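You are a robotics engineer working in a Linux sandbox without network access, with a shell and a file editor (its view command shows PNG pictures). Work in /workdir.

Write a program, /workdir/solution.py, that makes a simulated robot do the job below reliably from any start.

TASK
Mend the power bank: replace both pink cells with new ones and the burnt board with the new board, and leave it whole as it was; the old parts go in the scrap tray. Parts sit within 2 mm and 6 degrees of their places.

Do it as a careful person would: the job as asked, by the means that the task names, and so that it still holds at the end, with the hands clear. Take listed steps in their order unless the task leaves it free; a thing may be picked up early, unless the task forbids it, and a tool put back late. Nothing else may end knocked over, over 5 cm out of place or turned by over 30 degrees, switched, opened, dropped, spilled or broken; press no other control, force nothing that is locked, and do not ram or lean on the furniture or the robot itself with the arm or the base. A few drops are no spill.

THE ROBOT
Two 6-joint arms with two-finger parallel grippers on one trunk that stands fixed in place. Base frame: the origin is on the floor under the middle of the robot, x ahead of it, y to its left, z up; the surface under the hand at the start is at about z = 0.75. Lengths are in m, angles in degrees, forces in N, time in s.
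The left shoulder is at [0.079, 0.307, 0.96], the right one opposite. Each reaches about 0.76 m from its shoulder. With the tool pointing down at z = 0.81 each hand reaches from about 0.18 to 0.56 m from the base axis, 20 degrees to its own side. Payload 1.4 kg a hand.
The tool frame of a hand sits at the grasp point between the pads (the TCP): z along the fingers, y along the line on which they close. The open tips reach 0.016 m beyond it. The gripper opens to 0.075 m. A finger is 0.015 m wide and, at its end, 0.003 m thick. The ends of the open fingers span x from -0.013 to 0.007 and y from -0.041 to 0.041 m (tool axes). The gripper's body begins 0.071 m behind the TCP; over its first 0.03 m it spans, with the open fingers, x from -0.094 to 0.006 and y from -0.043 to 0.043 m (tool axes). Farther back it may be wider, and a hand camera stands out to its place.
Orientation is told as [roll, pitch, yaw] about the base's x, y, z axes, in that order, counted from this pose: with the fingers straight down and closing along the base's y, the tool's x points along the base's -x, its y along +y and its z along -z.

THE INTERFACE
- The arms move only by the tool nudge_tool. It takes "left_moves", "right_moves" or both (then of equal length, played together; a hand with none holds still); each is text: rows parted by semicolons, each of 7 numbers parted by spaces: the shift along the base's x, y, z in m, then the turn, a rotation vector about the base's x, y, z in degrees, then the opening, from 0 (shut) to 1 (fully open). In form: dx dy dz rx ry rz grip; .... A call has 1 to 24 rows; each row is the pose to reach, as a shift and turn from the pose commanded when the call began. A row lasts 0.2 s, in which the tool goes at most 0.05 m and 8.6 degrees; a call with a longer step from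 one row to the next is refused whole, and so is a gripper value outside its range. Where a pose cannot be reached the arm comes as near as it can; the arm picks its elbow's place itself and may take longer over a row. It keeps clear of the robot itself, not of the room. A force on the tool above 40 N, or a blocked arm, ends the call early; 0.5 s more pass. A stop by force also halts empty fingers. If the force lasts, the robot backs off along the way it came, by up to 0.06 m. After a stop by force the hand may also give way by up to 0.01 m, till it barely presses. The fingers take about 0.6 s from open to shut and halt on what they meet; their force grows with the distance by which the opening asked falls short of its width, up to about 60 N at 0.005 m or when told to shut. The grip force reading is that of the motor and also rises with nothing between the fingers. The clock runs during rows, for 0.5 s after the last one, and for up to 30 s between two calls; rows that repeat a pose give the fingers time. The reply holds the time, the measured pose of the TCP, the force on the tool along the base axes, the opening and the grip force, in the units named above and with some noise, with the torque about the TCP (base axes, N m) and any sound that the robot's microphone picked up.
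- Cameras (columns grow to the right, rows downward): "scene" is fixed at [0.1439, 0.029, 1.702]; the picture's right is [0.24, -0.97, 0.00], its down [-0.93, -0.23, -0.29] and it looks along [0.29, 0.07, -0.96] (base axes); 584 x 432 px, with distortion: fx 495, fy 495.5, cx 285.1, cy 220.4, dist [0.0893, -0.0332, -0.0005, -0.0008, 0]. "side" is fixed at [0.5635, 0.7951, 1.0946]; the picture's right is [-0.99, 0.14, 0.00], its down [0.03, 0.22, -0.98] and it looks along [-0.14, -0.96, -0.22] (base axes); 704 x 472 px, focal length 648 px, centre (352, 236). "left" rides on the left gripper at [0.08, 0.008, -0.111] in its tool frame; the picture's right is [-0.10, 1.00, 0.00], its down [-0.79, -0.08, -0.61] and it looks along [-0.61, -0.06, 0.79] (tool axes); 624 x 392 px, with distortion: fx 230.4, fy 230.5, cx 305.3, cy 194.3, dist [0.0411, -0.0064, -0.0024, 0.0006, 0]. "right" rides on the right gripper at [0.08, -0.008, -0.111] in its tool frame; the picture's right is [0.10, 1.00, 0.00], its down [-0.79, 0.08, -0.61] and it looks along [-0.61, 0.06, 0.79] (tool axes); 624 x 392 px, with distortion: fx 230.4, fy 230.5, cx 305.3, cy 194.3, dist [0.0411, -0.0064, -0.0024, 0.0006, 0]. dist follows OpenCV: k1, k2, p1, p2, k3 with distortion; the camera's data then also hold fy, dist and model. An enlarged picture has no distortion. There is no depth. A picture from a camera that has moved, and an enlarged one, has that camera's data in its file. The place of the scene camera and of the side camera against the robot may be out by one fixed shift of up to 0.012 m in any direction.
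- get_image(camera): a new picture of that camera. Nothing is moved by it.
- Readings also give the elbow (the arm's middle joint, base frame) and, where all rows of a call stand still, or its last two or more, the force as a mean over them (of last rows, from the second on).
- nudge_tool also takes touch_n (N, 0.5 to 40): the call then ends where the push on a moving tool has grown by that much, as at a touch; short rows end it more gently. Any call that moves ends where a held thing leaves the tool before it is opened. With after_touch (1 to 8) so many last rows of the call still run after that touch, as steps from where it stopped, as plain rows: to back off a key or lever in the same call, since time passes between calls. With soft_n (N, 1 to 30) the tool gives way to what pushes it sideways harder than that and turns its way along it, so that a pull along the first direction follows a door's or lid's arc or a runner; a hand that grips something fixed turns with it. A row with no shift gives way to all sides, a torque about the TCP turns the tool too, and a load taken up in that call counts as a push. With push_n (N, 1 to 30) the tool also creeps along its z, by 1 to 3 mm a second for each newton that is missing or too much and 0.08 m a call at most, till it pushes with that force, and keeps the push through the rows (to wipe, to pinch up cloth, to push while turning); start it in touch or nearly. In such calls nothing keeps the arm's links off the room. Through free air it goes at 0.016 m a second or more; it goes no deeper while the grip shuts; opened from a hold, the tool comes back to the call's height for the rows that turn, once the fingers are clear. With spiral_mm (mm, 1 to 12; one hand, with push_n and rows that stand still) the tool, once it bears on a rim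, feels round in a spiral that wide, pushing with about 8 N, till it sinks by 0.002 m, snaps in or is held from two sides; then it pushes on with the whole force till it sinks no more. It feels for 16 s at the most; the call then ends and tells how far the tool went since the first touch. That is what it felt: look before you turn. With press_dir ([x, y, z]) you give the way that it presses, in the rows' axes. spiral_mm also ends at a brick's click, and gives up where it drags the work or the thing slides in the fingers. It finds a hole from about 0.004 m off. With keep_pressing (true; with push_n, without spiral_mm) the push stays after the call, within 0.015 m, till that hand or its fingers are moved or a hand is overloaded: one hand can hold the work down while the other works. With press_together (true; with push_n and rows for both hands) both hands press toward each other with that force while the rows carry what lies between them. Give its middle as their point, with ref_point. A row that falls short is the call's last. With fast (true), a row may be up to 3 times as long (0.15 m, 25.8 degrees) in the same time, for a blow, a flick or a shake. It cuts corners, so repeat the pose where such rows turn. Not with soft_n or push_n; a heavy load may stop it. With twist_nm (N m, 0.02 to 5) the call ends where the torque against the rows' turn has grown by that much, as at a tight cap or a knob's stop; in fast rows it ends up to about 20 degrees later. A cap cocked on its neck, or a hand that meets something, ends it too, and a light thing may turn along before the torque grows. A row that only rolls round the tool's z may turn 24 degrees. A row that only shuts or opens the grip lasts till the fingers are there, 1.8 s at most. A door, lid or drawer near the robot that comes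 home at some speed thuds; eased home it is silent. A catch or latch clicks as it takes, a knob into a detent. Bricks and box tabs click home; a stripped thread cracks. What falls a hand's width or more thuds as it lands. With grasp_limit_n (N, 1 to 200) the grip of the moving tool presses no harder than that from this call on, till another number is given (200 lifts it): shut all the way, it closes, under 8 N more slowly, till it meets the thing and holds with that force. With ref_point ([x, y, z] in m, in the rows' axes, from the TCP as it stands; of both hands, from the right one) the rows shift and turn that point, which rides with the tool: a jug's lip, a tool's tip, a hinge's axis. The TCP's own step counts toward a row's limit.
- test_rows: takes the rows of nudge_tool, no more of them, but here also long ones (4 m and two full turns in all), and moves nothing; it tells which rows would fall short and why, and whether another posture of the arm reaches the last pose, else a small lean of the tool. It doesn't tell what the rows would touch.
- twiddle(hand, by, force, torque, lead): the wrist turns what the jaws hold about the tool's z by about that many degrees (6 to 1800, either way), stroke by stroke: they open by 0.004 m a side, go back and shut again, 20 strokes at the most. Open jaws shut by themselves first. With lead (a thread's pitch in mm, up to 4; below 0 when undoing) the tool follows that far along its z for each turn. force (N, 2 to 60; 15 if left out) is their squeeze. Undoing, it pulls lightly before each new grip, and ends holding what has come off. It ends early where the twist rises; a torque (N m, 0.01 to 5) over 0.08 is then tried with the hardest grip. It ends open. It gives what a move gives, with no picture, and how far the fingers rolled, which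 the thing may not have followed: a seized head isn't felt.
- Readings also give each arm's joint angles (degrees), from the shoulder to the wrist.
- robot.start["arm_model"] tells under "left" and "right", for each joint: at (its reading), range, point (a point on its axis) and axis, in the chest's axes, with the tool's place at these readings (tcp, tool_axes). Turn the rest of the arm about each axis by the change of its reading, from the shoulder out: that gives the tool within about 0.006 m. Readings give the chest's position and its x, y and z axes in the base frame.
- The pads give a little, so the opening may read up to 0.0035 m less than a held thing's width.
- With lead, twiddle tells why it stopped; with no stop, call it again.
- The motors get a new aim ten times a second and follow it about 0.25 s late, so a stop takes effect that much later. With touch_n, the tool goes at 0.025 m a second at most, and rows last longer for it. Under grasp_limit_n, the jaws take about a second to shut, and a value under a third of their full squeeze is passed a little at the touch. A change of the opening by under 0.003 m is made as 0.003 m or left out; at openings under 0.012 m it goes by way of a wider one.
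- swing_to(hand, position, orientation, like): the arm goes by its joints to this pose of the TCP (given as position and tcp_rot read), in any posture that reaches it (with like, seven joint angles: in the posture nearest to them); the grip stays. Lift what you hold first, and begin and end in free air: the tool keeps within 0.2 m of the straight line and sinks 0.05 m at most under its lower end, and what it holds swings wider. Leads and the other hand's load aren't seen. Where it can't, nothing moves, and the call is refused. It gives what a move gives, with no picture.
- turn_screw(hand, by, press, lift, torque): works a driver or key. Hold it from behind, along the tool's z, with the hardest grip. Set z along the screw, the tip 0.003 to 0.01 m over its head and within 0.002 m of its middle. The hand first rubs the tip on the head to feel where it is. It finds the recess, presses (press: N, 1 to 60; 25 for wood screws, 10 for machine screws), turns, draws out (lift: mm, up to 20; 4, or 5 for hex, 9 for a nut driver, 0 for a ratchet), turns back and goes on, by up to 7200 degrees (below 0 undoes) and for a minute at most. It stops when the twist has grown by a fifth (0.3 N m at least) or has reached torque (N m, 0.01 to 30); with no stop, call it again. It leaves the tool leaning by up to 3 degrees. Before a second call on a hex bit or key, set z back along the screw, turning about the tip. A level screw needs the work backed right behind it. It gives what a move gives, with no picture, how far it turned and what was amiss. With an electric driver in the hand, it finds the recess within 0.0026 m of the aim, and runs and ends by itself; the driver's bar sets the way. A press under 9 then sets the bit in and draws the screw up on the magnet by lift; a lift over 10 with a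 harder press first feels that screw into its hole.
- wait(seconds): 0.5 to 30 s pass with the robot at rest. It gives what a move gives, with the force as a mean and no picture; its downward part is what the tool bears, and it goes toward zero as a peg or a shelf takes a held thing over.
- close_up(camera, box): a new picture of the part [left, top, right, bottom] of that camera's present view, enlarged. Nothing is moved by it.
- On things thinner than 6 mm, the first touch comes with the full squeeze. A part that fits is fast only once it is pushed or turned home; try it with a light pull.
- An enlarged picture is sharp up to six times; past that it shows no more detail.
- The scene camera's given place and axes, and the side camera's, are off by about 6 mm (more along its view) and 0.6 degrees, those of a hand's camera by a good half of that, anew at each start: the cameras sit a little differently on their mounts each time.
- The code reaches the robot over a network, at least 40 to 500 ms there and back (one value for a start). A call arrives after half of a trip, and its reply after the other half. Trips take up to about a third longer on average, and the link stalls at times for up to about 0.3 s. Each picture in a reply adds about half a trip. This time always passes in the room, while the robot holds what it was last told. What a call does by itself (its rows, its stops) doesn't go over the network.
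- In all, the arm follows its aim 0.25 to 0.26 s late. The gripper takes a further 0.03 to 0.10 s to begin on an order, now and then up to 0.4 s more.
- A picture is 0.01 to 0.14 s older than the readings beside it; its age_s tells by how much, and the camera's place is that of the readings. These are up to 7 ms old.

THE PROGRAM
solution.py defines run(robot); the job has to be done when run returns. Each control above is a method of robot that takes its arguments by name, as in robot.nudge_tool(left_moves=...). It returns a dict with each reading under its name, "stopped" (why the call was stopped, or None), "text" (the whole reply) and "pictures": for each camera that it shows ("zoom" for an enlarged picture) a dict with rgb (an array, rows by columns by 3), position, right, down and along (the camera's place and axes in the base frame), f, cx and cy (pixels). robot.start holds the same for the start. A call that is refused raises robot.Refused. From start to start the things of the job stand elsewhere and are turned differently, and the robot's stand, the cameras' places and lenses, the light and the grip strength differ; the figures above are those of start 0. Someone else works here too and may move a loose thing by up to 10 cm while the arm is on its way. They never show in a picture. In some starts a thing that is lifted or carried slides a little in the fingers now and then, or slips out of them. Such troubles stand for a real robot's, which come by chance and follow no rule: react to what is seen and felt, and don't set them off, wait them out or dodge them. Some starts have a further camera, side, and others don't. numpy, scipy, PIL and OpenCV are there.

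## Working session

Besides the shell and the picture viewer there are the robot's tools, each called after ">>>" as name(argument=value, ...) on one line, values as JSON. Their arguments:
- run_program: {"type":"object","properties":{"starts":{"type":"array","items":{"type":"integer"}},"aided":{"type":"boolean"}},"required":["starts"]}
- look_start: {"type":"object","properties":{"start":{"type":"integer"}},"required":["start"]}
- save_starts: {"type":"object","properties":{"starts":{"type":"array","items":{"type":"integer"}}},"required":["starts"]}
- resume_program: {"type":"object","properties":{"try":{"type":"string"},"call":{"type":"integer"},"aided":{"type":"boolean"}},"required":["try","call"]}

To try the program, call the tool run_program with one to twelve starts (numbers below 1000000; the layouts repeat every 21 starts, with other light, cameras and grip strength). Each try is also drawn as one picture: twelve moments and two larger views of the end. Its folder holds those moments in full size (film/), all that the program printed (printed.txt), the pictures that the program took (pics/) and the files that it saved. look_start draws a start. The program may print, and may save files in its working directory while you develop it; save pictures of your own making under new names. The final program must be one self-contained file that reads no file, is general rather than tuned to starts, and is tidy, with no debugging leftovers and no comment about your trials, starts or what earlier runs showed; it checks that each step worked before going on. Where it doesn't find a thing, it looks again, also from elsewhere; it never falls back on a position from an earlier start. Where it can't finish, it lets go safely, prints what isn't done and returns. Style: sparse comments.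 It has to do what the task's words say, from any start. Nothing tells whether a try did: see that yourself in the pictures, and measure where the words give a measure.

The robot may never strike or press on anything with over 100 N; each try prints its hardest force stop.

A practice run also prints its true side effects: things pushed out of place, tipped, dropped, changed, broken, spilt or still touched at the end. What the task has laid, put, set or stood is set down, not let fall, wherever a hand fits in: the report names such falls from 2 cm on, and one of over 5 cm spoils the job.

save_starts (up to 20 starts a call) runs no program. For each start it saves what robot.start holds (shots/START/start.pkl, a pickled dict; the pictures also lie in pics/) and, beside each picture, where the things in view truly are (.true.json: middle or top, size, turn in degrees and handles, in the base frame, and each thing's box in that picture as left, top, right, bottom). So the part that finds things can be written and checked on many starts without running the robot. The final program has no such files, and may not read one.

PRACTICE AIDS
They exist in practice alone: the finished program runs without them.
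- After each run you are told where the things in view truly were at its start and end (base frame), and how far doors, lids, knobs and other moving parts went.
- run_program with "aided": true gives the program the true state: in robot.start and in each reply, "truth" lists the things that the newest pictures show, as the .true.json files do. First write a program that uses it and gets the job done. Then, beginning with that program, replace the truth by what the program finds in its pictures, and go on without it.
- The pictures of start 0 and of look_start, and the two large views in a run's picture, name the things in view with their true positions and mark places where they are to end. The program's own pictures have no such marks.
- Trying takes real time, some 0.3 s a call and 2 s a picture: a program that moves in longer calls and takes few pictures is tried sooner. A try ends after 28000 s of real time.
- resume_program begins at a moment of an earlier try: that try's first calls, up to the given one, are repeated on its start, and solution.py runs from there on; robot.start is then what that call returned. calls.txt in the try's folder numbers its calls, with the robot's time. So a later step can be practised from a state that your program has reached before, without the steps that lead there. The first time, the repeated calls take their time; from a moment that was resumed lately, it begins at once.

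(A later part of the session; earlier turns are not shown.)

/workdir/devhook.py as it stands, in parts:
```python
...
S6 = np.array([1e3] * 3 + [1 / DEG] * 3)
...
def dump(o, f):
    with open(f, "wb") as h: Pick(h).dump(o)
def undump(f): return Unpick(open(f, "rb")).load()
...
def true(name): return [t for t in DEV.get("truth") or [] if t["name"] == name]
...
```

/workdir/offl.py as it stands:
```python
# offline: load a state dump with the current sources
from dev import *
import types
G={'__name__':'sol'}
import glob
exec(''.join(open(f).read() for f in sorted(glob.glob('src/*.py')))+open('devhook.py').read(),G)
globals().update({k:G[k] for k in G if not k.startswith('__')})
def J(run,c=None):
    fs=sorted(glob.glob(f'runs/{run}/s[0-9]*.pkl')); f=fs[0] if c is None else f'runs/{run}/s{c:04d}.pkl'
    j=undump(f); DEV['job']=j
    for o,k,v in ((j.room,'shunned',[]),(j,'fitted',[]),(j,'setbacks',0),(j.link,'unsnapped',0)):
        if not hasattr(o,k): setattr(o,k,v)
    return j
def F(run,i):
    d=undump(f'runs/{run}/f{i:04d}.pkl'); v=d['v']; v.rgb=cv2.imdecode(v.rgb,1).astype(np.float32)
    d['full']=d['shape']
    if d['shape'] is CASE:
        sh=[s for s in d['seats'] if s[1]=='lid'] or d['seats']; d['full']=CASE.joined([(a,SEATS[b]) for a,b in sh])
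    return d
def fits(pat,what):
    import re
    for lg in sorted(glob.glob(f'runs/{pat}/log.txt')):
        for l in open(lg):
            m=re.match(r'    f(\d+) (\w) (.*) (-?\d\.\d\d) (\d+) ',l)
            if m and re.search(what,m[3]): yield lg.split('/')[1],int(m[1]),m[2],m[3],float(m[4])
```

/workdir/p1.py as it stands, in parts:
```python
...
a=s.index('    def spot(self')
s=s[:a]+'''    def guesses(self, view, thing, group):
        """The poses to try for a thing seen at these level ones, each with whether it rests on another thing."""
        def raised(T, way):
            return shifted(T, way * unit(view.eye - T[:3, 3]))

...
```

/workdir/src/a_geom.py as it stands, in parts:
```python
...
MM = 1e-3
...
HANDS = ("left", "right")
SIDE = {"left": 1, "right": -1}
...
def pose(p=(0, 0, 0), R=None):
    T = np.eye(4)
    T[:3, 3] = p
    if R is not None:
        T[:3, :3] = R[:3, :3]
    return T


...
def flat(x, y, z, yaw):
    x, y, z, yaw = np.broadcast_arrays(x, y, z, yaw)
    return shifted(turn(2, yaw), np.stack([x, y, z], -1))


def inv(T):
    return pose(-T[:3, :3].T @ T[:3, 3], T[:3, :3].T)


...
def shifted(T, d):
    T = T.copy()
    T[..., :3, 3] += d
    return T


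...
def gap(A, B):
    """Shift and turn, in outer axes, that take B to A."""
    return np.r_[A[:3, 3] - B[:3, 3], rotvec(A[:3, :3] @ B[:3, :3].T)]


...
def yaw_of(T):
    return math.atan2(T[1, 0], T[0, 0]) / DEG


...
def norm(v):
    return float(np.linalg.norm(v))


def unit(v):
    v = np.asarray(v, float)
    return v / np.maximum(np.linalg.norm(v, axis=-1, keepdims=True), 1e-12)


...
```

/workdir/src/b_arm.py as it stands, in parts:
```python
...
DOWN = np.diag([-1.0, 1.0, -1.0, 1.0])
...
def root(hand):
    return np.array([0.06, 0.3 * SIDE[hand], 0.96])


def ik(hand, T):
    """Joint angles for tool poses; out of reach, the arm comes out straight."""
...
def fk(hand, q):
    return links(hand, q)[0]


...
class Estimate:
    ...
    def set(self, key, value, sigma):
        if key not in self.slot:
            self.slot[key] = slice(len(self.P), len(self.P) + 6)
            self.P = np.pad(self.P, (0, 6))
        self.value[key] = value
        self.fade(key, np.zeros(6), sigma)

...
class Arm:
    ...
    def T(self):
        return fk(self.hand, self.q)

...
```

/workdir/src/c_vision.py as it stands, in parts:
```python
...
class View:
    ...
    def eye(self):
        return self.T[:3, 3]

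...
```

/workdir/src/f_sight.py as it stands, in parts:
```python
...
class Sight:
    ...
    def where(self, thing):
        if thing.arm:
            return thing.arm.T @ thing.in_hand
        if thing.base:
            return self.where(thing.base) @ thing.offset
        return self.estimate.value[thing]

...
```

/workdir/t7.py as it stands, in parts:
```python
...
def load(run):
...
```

```bash
cd /workdir; tail -45 runs/062_start155/log.txt | cut -c1-150; cat > t28.py <<'E'
from offl import *
import glob
for f in sorted(glob.glob('runs/062_start155/s0*.pkl')):
    c=int(f[-8:-4]); j=J('062_start155',c)
    print(c,(j.sight.where(j.case)[:3,3]*1e3).round(), j.home is not None and j.home[:3,3]*1e3, *[j.sight.estimate.value[a.hand,'zero'] for a in j.arms])
E
python3 t28.py
```

```text
    f228 l held:lid 0.93 174 [ 0.2 0.1 -1.7 0.3 -0.1 -0.3]
    f229 l m:power bank 0.76 139 [ 0.4 0.4 1.2 -0.2 -0.2 0.1]
    f230 l held:lid 0.93 175 [ 0.1 0. -1.4 0.2 -0.2 -0.3]
    f231 l m:power bank 0.78 135 [ 0.5 0.2 0.4 -0.1 0. 0.1]
    f232 l held:lid 0.86 145 [ 0.4 0.2 -1.2 0.1 -0.1 -0.2]
    f233 l m:power bank 0.86 103 [ 0.2 -0.2 0. -0.1 0. 0.1]
  down [-0.5 0. 0.3 0.1 0.1 0. ] q [ 45. 56. 66. 54. 73. -63.] F [ 0.1 -0.2 -0.6]
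  press 6 [-0.5 0. 0.3 0.1 0.1 0. ] -> [-0.7 -0.7 -0.6 0.2 0.1 0.1] over 22
  press 12 [-0.7 -0.7 -0.6 0.2 0.1 0.1] -> [-2.6 -0.1 -1.5 0.2 0.2 0.2] over 45
  >> c661 nudge_tool  heard: snap
  press 18 [-2.6 -0.1 -1.5 0.2 0.2 0.2] -> [-2.7 -1.1 -2.7 0.1 0.2 0.1] over 67
  grip 67 -> 67.3
    f234 l m:power bank 0.88 291 [ 0.1 1.6 -0.8 -0.6 0.3 0.3]
    f235 l m:power bank 0.83 255 [-0.5 -0.1 -0.1 -0.4 0.2 -0.1]
   TRUE [-1. -0.  1.] yaw 0 tilt 0
PICK_UP c668 power bank [right cost 1.8 B tilt -25 roll 0/0 last [414. -84.] -146]
  way left cost 0.0 top 378
  way right cost 0.0 top 361
    wait
    f236 r m:power bank 0.77 208 [-18.1 6.5 1.8 0.1 -0.7 -0.2]
    surprise power bank [19.3 19.3 0. 0. 0. 1.1]
    f237 r m:power bank 0.68 157 [-0.2 1.1 1.2 -0. -0.5 -0.1]
    f238 r m:power bank 0.70 175 [-0.4 0.6 0.5 -0.1 -0.5 -0. ]
    f239 r m:power bank 0.67 170 [-0. -0.6 0.1 0.2 -0.5 -0. ]
  down [-0.8 1. -0.6 0.3 0.1 0.1] q [ 27. 26. 126. 8. 70. -43.] F [ 0.6 0.5 -1.6]
  grip 0 -> 57.4
    f240 r held:power bank 0.66 133 [ 0.5 -2.4 1.6 1. -0.2 -0.6]
SET_DOWN c688 power bank [414. -84.] -146 
  way right cost 0.0 top 48
  down [ 6.5 0.4 1.7 -0.1 -1.4 0.1] q [ 30. 25. 129. -1. 86. -4.] F [ 1.1 0.7 -3.8]
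  press 4 [ 0. 0. -9.8 0. 0. 0. ] -> [-0.3 0.3 -0.2 0.1 0. -0.1] over 18
  grip 67 -> 67.4
    f241 r m:power bank 0.81 207 [ 1.6 -1.3 3.6 0.4 -0.5 -0.6]
  way right cost 0.0 top 372
AT lid lid [431. -72. 759.] -147 err [-0.8 4.6] -2
AT cell clip clip [420. -80. 760.] -147 err [-0.4 5. ] -1
AT pink cell  [ 548. -166. 766.] -167 err [13.2 1.7] -1
AT pink cell  [ 551. -193. 763.] 10 err [13.1 0.6] -1
AT burnt board  [ 560. -150. 754.] -67 err [36.2 -7.7] 0
AT power bank  [420. -80. 751.] -147 err [-0.4 5. ] -2
AT scrap tray  [ 561. -176. 750.] 8
AT new cell left cell [428. -93. 763.] -147 err [-0.8 5.5] -1
AT new cell right cell [411. -67. 763.] -147 err [-0.4 5.2] -1
AT new board board [462. -52. 759.] -147 err [-0.4 3.8] 0
BOTTLE [ 644. -384. 750.]
27 [399. -80. 750.] False [0. 0. 0. 0. 0. 0.] [-0.3  0.4  0.3  0.6  0.8 -0.4]
47 [401. -80. 771.] [404.4 -83.6 750. ] [-0.1  0.3  0.3 -3.9  1.8  0.6] [-0.4  0.6  0.4  0.1  1.  -0.5]
60 [400. -63. 750.] [404.4 -83.6 750. ] [-0.2  0.3  0.3 -3.9  1.8  0.7] [-0.4  0.6  0.4  0.1  1.  -0.5]
105 [399. -62. 750.] [404.4 -83.6 750. ] [-0.3  0.2  0.2 -4.   1.3  1. ] [ 0.5  0.8 -0.5  1.1  2.1  0.9]
118 [402. -65. 750.] [404.4 -83.6 750. ] [-0.2  0.7 -0.8 -4.1  1.6  2.2] [ 0.6  0.8 -0.5  1.1  2.2  0.9]
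155 [402. -61. 750.] [404.4 -83.6 750. ] [-0.2  0.5 -0.4 -4.3  1.6  2. ] [ 0.5  1.  -0.7  1.3  2.2  0.9]
168 [402. -61. 750.] [404.4 -83.6 750. ] [-0.3  0.7 -0.7 -4.   1.5  1.8] [ 0.5  1.  -0.7  1.2  2.1  0.9]
206 [403. -60. 750.] [404.4 -83.6 750. ] [-0.3  0.6 -0.4 -4.2  1.4  1.7] [ 0.4  1.1 -0.9  1.3  2.1  1. ]
219 [403. -60. 750.] [404.4 -83.6 750. ] [-0.3  0.6 -0.5 -4.2  1.4  1.7] [ 0.4  1.2 -0.9  1.3  2.1  1. ]
239 [403. -60. 750.] [404.4 -83.6 750. ] [-0.3  0.6 -0.5 -4.1  1.4  1.6] [ 0.4  1.1 -1.2  1.7  2.3  0.9]
256 [402. -60. 750.] [404.4 -83.6 750. ] [-0.2  0.6 -0.5 -4.1  1.4  1.5] [-0.1  1.  -1.2  2.   2.1  0.4]
277 [402. -60. 750.] [404.4 -83.6 750. ] [-0.2  0.4 -0.1 -4.4  1.4  1.9] [ 0.3  1.  -1.3  1.9  2.2  0.6]
306 [401. -61. 750.] [404.4 -83.6 750. ] [-0.2  0.3 -0.  -4.5  1.4  2. ] [ 0.4  1.  -1.3  1.9  2.1  0.6]
342 [402. -58. 750.] [404.4 -83.6 750. ] [-0.2  0.2  0.2 -4.6  1.3  1.8] [ 0.4  1.  -1.3  1.9  2.2  0.7]
345 [402. -58. 750.] [404.4 -83.6 750. ] [-0.2  0.2  0.3 -4.7  1.3  1.9] [ 0.4  1.1 -1.3  1.9  2.2  0.7]
358 [402. -58. 750.] [404.4 -83.6 750. ] [-0.3  0.2  0.3 -4.7  1.3  1.9] [ 0.4  1.1 -1.3  1.9  2.2  0.7]
380 [402. -58. 750.] [404.4 -83.6 750. ] [-0.3  0.2  0.3 -4.6  1.3  1.9] [ 0.4  1.1 -1.4  2.   2.1  0.6]
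397 [402. -58. 750.] [404.4 -83.6 750. ] [-0.2  0.2  0.3 -4.6  1.3  1.9] [ 0.4  1.  -1.3  2.   2.2  0.6]
414 [402. -58. 750.] [404.4 -83.6 750. ] [-0.2  0.2  0.3 -4.6  1.3  2. ] [ 0.5  1.  -1.3  2.   2.1  0.6]
447 [404. -62. 750.] [404.4 -83.6 750. ] [-0.2  0.1  0.4 -4.7  1.4  2. ] [ 0.6  1.  -1.3  2.   2.2  0.7]
487 [404. -62. 750.] [404.4 -83.6 750. ] [-0.2  0.1  0.4 -4.6  1.3  1.9] [ 0.6  1.1 -1.4  2.   2.2  0.6]
503 [405. -62. 750.] [404.4 -83.6 750. ] [-0.2  0.2  0.1 -4.5  1.2  1.8] [ 0.5  1.1 -1.4  2.   2.2  0.6]
523 [405. -62. 750.] [404.4 -83.6 750. ] [-0.2  0.2  0.2 -4.5  1.2  1.9] [ 0.6  1.1 -1.5  2.   2.2  0.7]
577 [402. -64. 750.] [404.4 -83.6 750. ] [-0.2  0.1  0.3 -4.6  1.2  1.9] [ 0.6  1.1 -1.4  2.   2.2  0.7]
598 [402. -64. 750.] [404.4 -83.6 750. ] [-0.2  0.2  0.2 -4.5  1.2  1.9] [ 0.6  1.1 -1.4  2.   2.2  0.7]
624 [403. -65. 750.] [404.4 -83.6 750. ] [-0.2  0.2  0.3 -4.5  1.2  1.9] [ 0.6  1.1 -1.4  2.   2.2  0.7]
642 [403. -66. 750.] [404.4 -83.6 750. ] [-0.2  0.3  0.1 -4.4  1.2  1.9] [ 0.6  1.1 -1.5  2.1  2.2  0.7]
668 [402. -65. 750.] [404.4 -83.6 750. ] [-0.2  0.3  0.1 -4.5  1.2  1.9] [ 0.6  1.1 -1.5  2.1  2.2  0.7]
688 [375. -63. 775.] [404.4 -83.6 750. ] [-0.2  0.3  0.1 -4.4  1.2  1.9] [ 0.6  1.1 -1.3  2.1  2.2  0.8]
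701 [420. -80. 751.] False [-0.2  0.2  0.1 -4.4  1.2  1.9] [ 0.6  1.  -1.2  2.1  2.2  0.8]
```

>>> save_starts(starts=[151,152,153,154,156,157,158,159,160,161,162])

```text
shots/151: start.pkl, pics/000_scene.true.json, pics/000_right.true.json, pics/000_left.true.json, pics/000_side.true.json
shots/152: start.pkl, pics/000_scene.true.json, pics/000_right.true.json, pics/000_left.true.json, pics/000_side.true.json
shots/153: start.pkl, pics/000_scene.true.json, pics/000_right.true.json, pics/000_left.true.json, pics/000_side.true.json
shots/154: start.pkl, pics/000_scene.true.json, pics/000_right.true.json, pics/000_left.true.json, pics/000_side.true.json
shots/156: start.pkl, pics/000_scene.true.json, pics/000_right.true.json, pics/000_left.true.json, pics/000_side.true.json
shots/157: start.pkl, pics/000_scene.true.json, pics/000_right.true.json, pics/000_left.true.json, pics/000_side.true.json
shots/158: start.pkl, pics/000_scene.true.json, pics/000_right.true.json, pics/000_left.true.json, pics/000_side.true.json
shots/159: start.pkl, pics/000_scene.true.json, pics/000_right.true.json, pics/000_left.true.json, pics/000_side.true.json
shots/160: start.pkl, pics/000_scene.true.json, pics/000_right.true.json, pics/000_left.true.json, pics/000_side.true.json
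shots/161: start.pkl, pics/000_scene.true.json, pics/000_right.true.json, pics/000_left.true.json, pics/000_side.true.json
shots/162: start.pkl, pics/000_scene.true.json, pics/000_right.true.json, pics/000_left.true.json, pics/000_side.true.json
```

```bash
cd /workdir; cat > t28.py <<'E'
from offl import *
import glob, json
for st in range(151,163):
    run=f'062_start{st}'
    tr=[]
    for f in glob.glob(f'shots/{st}/pics/*.true.json'):
        t=json.load(open(f)); t=t if isinstance(t,list) else t.get('things',t); tr+=[x for x in t if x.get('centre')]
    seen=set()
    for f in sorted(glob.glob(f'runs/{run}/s0*.pkl')):
        c=int(f[-8:-4]); j=J(run,c)
        for a in j.arms:
            th=a.load
            if th and th.name in('new cell','new board','power bank'):
                k=[s for s,v in j.new.items() if v is th] or ['case']
                if k[0] in seen: continue
                seen.add(k[0])
                p=j.sight.where(th)[:3,3]
                n={'new cell':'new green cell','power bank':'power bank case'}.get(th.name,th.name)
                t=min((x for x in tr if x['name']==n),key=lambda x:norm(p[:2]-x['centre'][:2]),default=None)
                if t is None: continue
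                out=unit((a.T[:3,3]-root(a.hand))*(1,1,0))[:2]; B=np.array([out,(-out[1],out[0])])
                print(st,a.hand[0],k[0][:5].ljust(5),'err',B@(p[:2]-t['centre'][:2])*1e3,'corr',B@(a.T-a.reading)[:2,3]*1e3,round((a.T-a.reading)[2,3]*1e3),'zero',a.error,'mount',(gap(a.mount,np.eye(4))*S6)[:3])
E
python3 t28.py
```

```text
151 r left  err [-6.  11.3] corr [-17.4  -6.5] -10 zero [-0.5  0.8 -0.3  4.2  0.1 -0.9] mount [-6.1 -1.7  8.9]
151 l right err [-17.1   4.5] corr [-17.   -0.2] -5 zero [ 0.5  0.4  0.7  2.2  1.1 -2.5] mount [ 3.2 -2.7 -3.1]
151 l board err [-14.7  -5.3] corr [-12.7   0.2] -7 zero [ 0.5  0.4  0.7  2.1  1.1 -2.6] mount [ 3.2 -2.7 -3.1]
152 l case  err [-9.  2.] corr [ 4.1 -5.5] 1 zero [ 1.1 -0.2  0.2 -1.1  1.5  0.2] mount [ 2.5  0.6 -1.3]
152 l left  err [ 4.3 -2.6] corr [ 5.8 -4.8] 2 zero [ 1.  -0.1  0.3 -1.6  1.5 -1. ] mount [ 2.5  0.6 -1.2]
152 r right err [-70.1  45.4] corr [-0.9 -6.9] -2 zero [-0.9 -0.1  0.8 -0.6 -0.6  0.7] mount [-2.4  1.2  6.9]
152 l board err [4.2 1.2] corr [ 5.4 -3.2] 0 zero [ 1.  -0.1  0.3 -1.7  1.5 -0.9] mount [ 2.5  0.6 -1.2]
153 r case  err [-0.7  6.1] corr [5.9 4. ] 0 zero [ 0.7 -0.1  0.2 -1.3  0.3  1.2] mount [ 1.9 -2.9 -0.9]
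153 l left  err [-5.8  6.5] corr [-7.4 10. ] -5 zero [-0.3  0.2  0.7  0.8  2.5 -1.2] mount [ 1.8  2.1 -2.2]
153 r right err [ 4.5 12. ] corr [ 6.9 11.4] 3 zero [ 1.2 -0.  -0.1 -1.2  0.5  2.3] mount [ 1.9 -2.9 -0.8]
153 l board err [-9.  12.9] corr [-7.2 11.6] -3 zero [-0.2 -0.   1.   0.6  2.9 -0.6] mount [ 1.9  2.1 -2.2]
154 r left  err [-6.2  0.8] corr [-5.3 -1.2] -4 zero [ 0.3  0.4 -0.2  1.4  1.3 -0.8] mount [-5.5  3.4  1.5]
154 l right err [-11.6  -5.1] corr [-9.7 -1.2] -1 zero [-0.5  0.2  0.6  1.2 -0.4 -0.9] mount [ 1.8  0.4 -1.3]
154 l board err [-10.4  -3.3] corr [-8.7  2.5] -4 zero [-0.5  0.3  0.4  1.5 -0.4 -1.2] mount [ 1.9  0.3 -1.5]
155 l case  err [ 7.  17.2] corr [13.7  7. ] -5 zero [-0.1  0.2  0.3 -3.9  1.8  0.6] mount [-7.8 -1.4 10. ]
155 l left  err [16.9 11. ] corr [18.2  3.5] -1 zero [-0.1  0.4 -0.1 -4.4  1.4  1.9] mount [-7.8 -1.4  9.8]
155 l right err [15.9  5. ] corr [15.7  2.8] -9 zero [-0.2  0.2  0.3 -4.6  1.3  2. ] mount [-7.8 -1.5  9.8]
155 l board err [13.8 13.5] corr [16.2  4.9] -1 zero [-0.3  0.2  0.2 -4.5  1.2  1.9] mount [-7.8 -1.5  9.8]
156 l left  err [ 6.2 -1.5] corr [10.1 -5.5] -1 zero [ 1.1  0.2  0.1 -2.6 -0.  -0.2] mount [-2.5  4.5 -0.9]
156 r right err [ -3.6 -11.8] corr [ -3.1 -13.1] -2 zero [-0.9  0.5 -0.7  1.4  1.4 -1.3] mount [-3.3  0.5  3.3]
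156 l board err [ 9.5 -2.9] corr [10.8 -8.5] -2 zero [ 1.1  0.2  0.2 -3.  -0.2 -0.1] mount [-2.5  4.5 -1. ]
157 l left  err [-8.6  2.2] corr [-5.9  4.6] -7 zero [-0.6  0.4  0.3  0.8 -0.5 -1.1] mount [-5.8  2.8  2.4]
157 l right err [-6.8  1. ] corr [-5.3  4.6] -6 zero [-0.5  0.4  0.3  0.8 -0.4 -1.2] mount [-5.8  2.8  2.4]
157 l board err [-5.8 -1.5] corr [-5.3  3.6] -5 zero [-0.5  0.4  0.3  0.8 -0.5 -1.3] mount [-5.7  2.9  2.3]
158 l left  err [ 5.6 -0.2] corr [10.4 -0.8] -3 zero [-0.  -0.4  1.4 -3.5 -0.2  2.5] mount [-6.7 -1.6  0.9]
158 l right err [ 2.7 -2.6] corr [ 6.5 -2.8] -2 zero [-0.  -0.4  1.4 -3.5 -0.4  2.6] mount [-6.8 -1.6  1.1]
158 l board err [7.8 0.6] corr [ 4.7 -2.2] -2 zero [ 0.  -0.4  1.5 -3.6 -0.4  2.6] mount [-6.8 -1.6  1.2]
159 l left  err [-17.7   0.9] corr [-14.3   6. ] -9 zero [-0.7  0.9  0.4  2.6 -0.8 -4.7] mount [-2.1  1.4  0.9]
159 l right err [-10.3  -7.4] corr [-12.    4.6] -11 zero [-0.7  0.9  0.6  2.4 -0.9 -4.4] mount [-2.2  1.4  1. ]
159 l board err [-13.3  -4.5] corr [-13.7   3.4] -9 zero [-0.7  0.9  0.6  2.4 -1.2 -4.7] mount [-2.3  1.4  1.3]
160 r case  err [ 1.1 -1.9] corr [7.4 0.7] 2 zero [ 0.2 -0.2  0.4 -2.2  0.2 -0.3] mount [ 1.6 -3.5  3.9]
160 l left  err [-6.  10.5] corr [-5.5 14.1] -7 zero [-1.6  1.  -0.6  1.4 -0.5 -0.1] mount [-0.9  3.3 -1.5]
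160 l right err [-5.8 12.6] corr [-5.7 13.7] -6 zero [-1.7  0.9 -0.6  1.5 -0.4 -0. ] mount [-0.9  3.3 -1.5]
160 l board err [-6.7  9.5] corr [-4.6 12. ] -5 zero [-1.6  0.9 -0.5  1.3 -0.3  0.2] mount [-0.8  3.3 -1.7]
161 r case  err [-0.9  5.1] corr [-2.3  0.2] -2 zero [-1.   0.4 -0.2  0.  -2.1  3.5] mount [ 1.4 -1.  -4.5]
161 r left  err [7.1 1.7] corr [ 3.  -0.1] -1 zero [-1.2  0.5 -0.3  0.  -1.9  4. ] mount [ 1.4 -1.  -4.4]
161 l right err [1.4 4.6] corr [-5.6  6.5] -6 zero [-1.6  0.9 -0.1  0.8 -1.5  3.2] mount [-1.1 -0.2  1.3]
161 l board err [-0.8  4. ] corr [-6.9  5.8] -6 zero [-1.8  0.9 -0.   0.7 -1.7  3.1] mount [-1.1 -0.2  1.3]
162 l case  err [-3.8 -4. ] corr [1.2 0.6] -3 zero [ 0.6  0.2  0.4 -0.9  1.6 -0.9] mount [-0.3  2.6  1.5]
162 l left  err [-3.7 -0.8] corr [-0.6  0.4] -2 zero [ 0.6 -0.2  1.  -1.2  1.  -1.5] mount [-0.3  2.6  1.4]
162 l right err [-1.4 -2.3] corr [ 1.1 -1.3] -4 zero [ 0.7 -0.   0.9 -1.3  1.2 -1.9] mount [-0.3  2.6  1.5]
162 l board err [-3.5 -2.1] corr [ 1.  -0.7] -3 zero [ 0.6 -0.1  1.  -1.3  1.  -2. ] mount [-0.3  2.6  1.4]
```

```bash
cd /workdir; cat > t29.py <<'E'
from offl import *
import glob, json, pickle
from scipy.optimize import least_squares
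out={}
for st in range(151,163):
    run=f'062_start{st}'
    tr=[]
    for f in glob.glob(f'shots/{st}/pics/*.true.json'):
        t=json.load(open(f)); t=t if isinstance(t,list) else t.get('things',t); tr+=[x for x in t if x.get('centre')]
    j=J(run); s0=pickle.load(open(f'shots/{st}/start.pkl','rb'))
    last=J(run,int(sorted(glob.glob(f'runs/{run}/s0*.pkl'))[-1][-8:-4]))
    rows={'left':[],'right':[]}
    for r,i,cam,name,merit in fits(run,'^m:(new|scrap|power)'):
        if cam=='s' or merit<0.72: continue
        d=undump(f'runs/{run}/f{i:04d}.pkl'); v=d['v']; hand=v.camera
        nm=name[2:]; n={'new cell':'new green cell','power bank':'power bank case','scrap tray':'red scrap tray'}.get(nm,nm)
        t=min((x for x in tr if x['name']==n),key=lambda x:norm(d['T'][:2,3]-x['centre'][:2]),default=None)
        if t is None or norm(d['T'][:2,3]-t['centre'][:2])>0.03: continue
        yaw=yaw_of(d['T']); dy=(t['yaw']-yaw+90)%180-90
        if abs(dy)>7: continue
        z={'new cell':.759,'new board':.7585}.get(nm,.75)
        lens=j.sight.lenses[hand].T
        rows[hand].append((nm,i,ik(hand,v.given@inv(lens)),lens@inv(v.T)@d['T'],flat(*t['centre'][:2],z,yaw+dy)))
    for hand in HANDS:
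        out[st,hand]=dict(rows=rows[hand],mount=last.sight.arms[hand].mount,zero=last.sight.estimate.value[hand,'zero'],q0=s0[hand+'_joint angles'],p0=s0[hand+'_position'])
        print(st,hand,len(rows[hand]),sorted(set(r[0] for r in rows[hand])),np.array(s0[hand+'_position'])*1e3)
pickle.dump(out,open('cal.pkl','wb'))
E
python3 t29.py
```

```text
151 left 27 ['new board', 'new cell', 'power bank', 'scrap tray'] [306.1 132.2 969. ]
151 right 25 ['new cell', 'power bank', 'scrap tray'] [ 262.2  -78.1 1015.6]
152 left 13 ['new board', 'new cell', 'power bank'] [284.7 426.2 969.4]
152 right 6 ['scrap tray'] [ 295.7 -154.8  968.7]
153 left 13 ['new board', 'new cell', 'scrap tray'] [288.6 418.8 967. ]
153 right 11 ['new cell', 'power bank'] [ 315.2 -236.9  998. ]
154 left 70 ['new board', 'new cell', 'power bank', 'scrap tray'] [267.9  58.5 969.8]
154 right 19 ['new cell', 'power bank', 'scrap tray'] [ 280.5 -181.9 1018.9]
155 left 21 ['new board', 'new cell', 'power bank', 'scrap tray'] [267.8  47.3 974. ]
155 right 5 ['scrap tray'] [ 344.1 -194.3  968.5]
156 left 66 ['new board', 'new cell', 'power bank', 'scrap tray'] [288.9 420.2 967.8]
156 right 19 ['new cell', 'power bank', 'scrap tray'] [ 323.2 -227.4  968.8]
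157 left 60 ['new board', 'new cell', 'power bank'] [271.3 447.4 967.8]
157 right 29 ['power bank', 'scrap tray'] [ 303.3 -137.7  968.4]
158 left 77 ['new board', 'new cell', 'power bank', 'scrap tray'] [294.1 158.3 996.3]
158 right 10 ['power bank'] [266.2 -61.5 968.4]
159 left 64 ['new board', 'new cell', 'power bank', 'scrap tray'] [268.4  54.3 969.8]
159 right 17 ['power bank', 'scrap tray'] [ 372.9 -198.   967.9]
160 left 15 ['new board', 'new cell', 'scrap tray'] [284.4 427.  967.1]
160 right 6 ['power bank'] [ 353.1 -226.6  969.7]
161 left 12 ['new board', 'new cell', 'scrap tray'] [273.5   4.6 970.2]
161 right 13 ['new cell', 'power bank', 'scrap tray'] [ 315.4 -237.   968.9]
162 left 27 ['new board', 'new cell', 'power bank', 'scrap tray'] [344.6 194.5 968.6]
162 right 0 [] [ 258.2  -89.5 1015.9]
```

```bash
cd /workdir; cat > t30.py <<'E'
from offl import *
import pickle
from scipy.optimize import least_squares
C=pickle.load(open('cal.pkl','rb')); res=[]
for (st,hand),d in C.items():
    rows=d['rows']
    if len(set(r[0] for r in rows))<2: continue
    cnt={}
    for r in rows: cnt[r[0]]=cnt.get(r[0],0)+1
    def resid(x,free=True,raw=False):
        o=[]
        for nm,i,q,rel,true in rows:
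            T=shifted(fk(hand,q+x[:6]),x[6:9]*MM*free)@d['mount']@rel
            g=gap(T,true)*S6; w=np.array([1/1.2,1/1.2,1/1.5,1/.7,1/.7,1/.7])/np.sqrt(max(1,cnt[nm]/4))
            if nm=='new cell': w[3:5]=0
            if nm=='new board': w[2]=0; w[3:5]*=.3
            o.append(g if raw else g*w)
        return np.array(o) if raw else np.r_[np.ravel(o),x[:6]/4,x[6:9]/30]
    a=least_squares(resid,np.zeros(9),loss='soft_l1'); b=least_squares(lambda x:resid(x,False),np.zeros(9),loss='soft_l1')
    sd=np.sqrt(np.diag(np.linalg.inv(a.jac.T@a.jac)))
    print(st,hand[0],'cost %.0f vs %.0f'%(a.cost,b.cost),a.x[:6],a.x[6:],'sd',sd[:6],sd[6:])
    res.append((st,hand,a.x,np.linalg.inv(a.jac.T@a.jac)))
pickle.dump(res,open('cal2.pkl','wb'))
E
python3 t30.py
```

```text
151 l cost 50 vs 56 [-0.8  2.  -4.4  5.8  0.7 -3.2] [ 0.2 -3.7 -8.1] sd [0.2 0.4 0.7 0.7 0.3 0.2] [2.4 1.3 2.8]
151 r cost 76 vs 103 [ 0.3  0.1 -2.4  6.7 -0.1 -0.2] [ 20.3  -7.4 -15.5] sd [0.4 1.  1.4 1.3 0.3 0.4] [2.6 2.4 7.6]
152 l cost 9 vs 33 [ 0.2  1.4 -1.2 -1.7  1.4 -0.9] [-10.9  -1.7   5.6] sd [0.2 0.9 1.4 1.1 0.3 0.3] [1.3 2.  5.6]
153 l cost 11 vs 26 [ 1.1 -1.6  2.3  0.6  2.9 -0.2] [10.3 -2.  -4.6] sd [0.3 0.9 0.7 0.6 0.4 0.3] [1.9 2.1 5.3]
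153 r cost 9 vs 16 [-0.5  1.8 -2.9 -0.2  0.4  1.3] [-12.    2.5   1.3] sd [0.4 1.  1.4 0.8 0.3 0.5] [3.9 3.5 5.7]
154 l cost 48 vs 56 [-1.1  1.  -3.1  4.3 -0.7 -1.8] [-0.5 -0.6 -9. ] sd [0.2 0.3 0.6 0.5 0.2 0.3] [2.4 0.9 2.3]
154 r cost 37 vs 37 [-0.1  1.2 -1.2  1.6  1.  -1.3] [0.5 1.8 1.6] sd [0.2 0.3 0.6 0.4 0.2 0.3] [1.9 2.2 2.2]
155 l cost 42 vs 94 [ 0.3  1.  -0.5 -4.1  1.5  3. ] [-17.8   0.9   4.5] sd [0.2 0.6 0.6 0.7 0.3 0.3] [1.8 1.2 4.5]
156 l cost 38 vs 62 [-0.1  0.8 -0.2 -3.1 -0.1  0.3] [-11.8   0.9   2.9] sd [0.2 0.3 0.5 0.5 0.3 0.2] [1.8 1.  2. ]
156 r cost 17 vs 20 [-0.4  1.  -0.7  1.   1.  -2. ] [-2.   5.9  2.9] sd [0.3 0.3 0.5 0.4 0.2 0.3] [1.8 2.6 2.4]
157 l cost 13 vs 24 [-0.3 -0.3  0.3  1.8 -0.6 -2.3] [ 7.4 -0.2 -4.6] sd [0.2 0.7 0.6 0.6 0.3 0.3] [1.5 1.7 4.7]
157 r cost 20 vs 26 [-0.7  0.8 -1.5  0.1 -0.3  0.6] [-7.8  0.6 -1.8] sd [0.3 1.1 1.5 1.5 0.2 0.3] [2.4 3.  9.2]
158 l cost 72 vs 107 [-0.4  0.  -0.8 -1.5 -0.3  3.3] [-11.4   1.6  -4.7] sd [0.2 0.5 0.5 0.7 0.2 0.2] [1.5 1.1 4.2]
159 l cost 62 vs 79 [-0.6  0.8 -0.5  3.7 -1.2 -4.8] [12.1  0.9 -3.4] sd [0.2 0.6 0.7 0.7 0.3 0.3] [2.2 1.3 4.9]
159 r cost 19 vs 21 [-0.8 -0.3 -0.4  2.2 -1.3 -2. ] [ 3.4  0.5 -4.9] sd [0.3 0.6 1.1 0.8 0.3 0.4] [4.2 2.3 3.2]
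160 l cost 31 vs 55 [-0.  -1.1  2.1  0.7 -0.3  0.9] [11.3  1.2 -2.6] sd [0.3 0.7 1.1 1.3 0.4 0.3] [1.4 2.3 6.5]
161 l cost 22 vs 41 [-2.   2.6 -4.4  3.2 -1.9  3.9] [-11.3   9.7  -6.9] sd [0.5 1.  1.  1.1 0.5 0.5] [4.5 1.4 7.4]
161 r cost 24 vs 31 [-1.5  1.4  0.  -0.6 -2.5  3.1] [-1.8 -3.   6.1] sd [0.3 0.4 0.4 0.3 0.2 0.4] [1.7 1.7 1.9]
162 l cost 38 vs 46 [ 0.5  0.1  1.  -0.6  0.9 -2.1] [ 5.8 -0.6  2.1] sd [0.2 0.3 0.5 0.5 0.2 0.2] [1.4 0.9 2.2]
```

```bash
cd /workdir; cat > t31.py <<'E'
from offl import *
import pickle
from scipy.optimize import least_squares
res=pickle.load(open('cal2.pkl','rb'))
def err(hand,x,q): return (fk(hand,q+x[:6])[:3,3]+x[6:]*MM-fk(hand,q)[:3,3])*1e3
best=[]
for X in (.25,.3,.35,.4,.45):
  for Y in (.15,.2,.25,.3,.35):
    for Z in (.8,.85,.9,.97,1.05):
        E=np.array([err(h,x,ik(h,pose((X,Y*SIDE[h],Z))@DOWN)) for st,h,x,P in res])
        best.append((np.sqrt((E**2).sum(1).mean()),X,Y,Z,E.mean(0),E.std(0)))
for b in sorted(best,key=lambda b:b[0])[:8]: print(b)
_,X,Y,Z,_,_=min(best,key=lambda b:b[0])
for st,h,x,P in res: print(st,h[0],err(h,x,ik(h,pose((X,Y*SIDE[h],Z))@DOWN)))
print(np.array([x for _,_,x,_ in res]).mean(0),np.array([x for _,_,x,_ in res]).std(0))
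print(np.corrcoef(np.array([x for _,_,x,_ in res]).T).round(1))
E
python3 t31.py
```

```text
(np.float64(4.76339548269163), 0.3, 0.3, 0.85, array([-0.2,  1. , -0.7]), array([2.5, 3.1, 2.3]))
(np.float64(4.8377336604557835), 0.3, 0.3, 0.9, array([-0.4,  1. , -0.3]), array([2.3, 3.1, 2.8]))
(np.float64(4.873113019894035), 0.35, 0.3, 0.85, array([-0.4,  1. , -1.1]), array([2.4, 3.5, 1.8]))
(np.float64(4.881383009486992), 0.35, 0.3, 0.9, array([-0.6,  1. , -0.9]), array([2.3, 3.5, 2.1]))
(np.float64(4.924451665544417), 0.25, 0.3, 0.85, array([-0.1,  1. , -0.1]), array([2.6, 2.8, 3. ]))
(np.float64(4.951137275937348), 0.3, 0.3, 0.8, array([-0.1,  1. , -1.2]), array([3. , 3.1, 1.9]))
(np.float64(4.9922175042684085), 0.25, 0.3, 0.8, array([ 0.1,  1. , -0.8]), array([3.2, 2.8, 2.4]))
(np.float64(5.042233305291303), 0.35, 0.25, 0.85, array([-0.1,  0.9, -1.2]), array([2.3, 3.9, 1.8]))
151 l [0.4 4.4 2.5]
151 r [ 7.1 -5.8 -2.9]
152 l [1.2 1.9 2.7]
153 l [-3.5  2.1 -4.7]
153 r [4.  0.1 2.9]
154 l [-0.9  3.3  0.1]
154 r [-0.3 -2.6  2.2]
155 l [ 1.1  1.4 -0.2]
156 l [ 0.5  0.8 -1.8]
156 r [-3.3 -0.5  2. ]
157 l [-1.4  1.1 -3. ]
157 r [-0.2 -1.2 -0.2]
158 l [ 0.  -0.4 -3.4]
159 l [-1.5  3.4 -1.7]
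159 r [-2.3 -0.8 -0.7]
160 l [-3.4 -0.1 -4.2]
161 l [-1.1  9.9 -1.4]
161 r [-2.1  0.3  0.6]
162 l [ 1.4  1.6 -1.7]
[-0.4  0.7 -1.   1.1  0.  -0.2 -0.8  0.4 -2.1] [ 0.7  1.   1.8  2.8  1.3  2.3 10.1  3.5  5.5]
[[ 1.  -0.6  0.6 -0.3  0.8 -0.2  0.3 -0.4  0.1]
 [-0.6  1.  -0.8  0.1 -0.3  0.2 -0.6  0.3  0.2]
 [ 0.6 -0.8  1.  -0.5  0.3 -0.1  0.3 -0.2  0.4]
 [-0.3  0.1 -0.5  1.  -0.3 -0.5  0.6 -0.2 -0.8]
 [ 0.8 -0.3  0.3 -0.3  1.  -0.2 -0.  -0.2  0.2]
 [-0.2  0.2 -0.1 -0.5 -0.2  1.  -0.5  0.3  0.2]
 [ 0.3 -0.6  0.3  0.6 -0.  -0.5  1.  -0.5 -0.5]
 [-0.4  0.3 -0.2 -0.2 -0.2  0.3 -0.5  1.   0.3]
 [ 0.1  0.2  0.4 -0.8  0.2  0.2 -0.5  0.3  1. ]]
```

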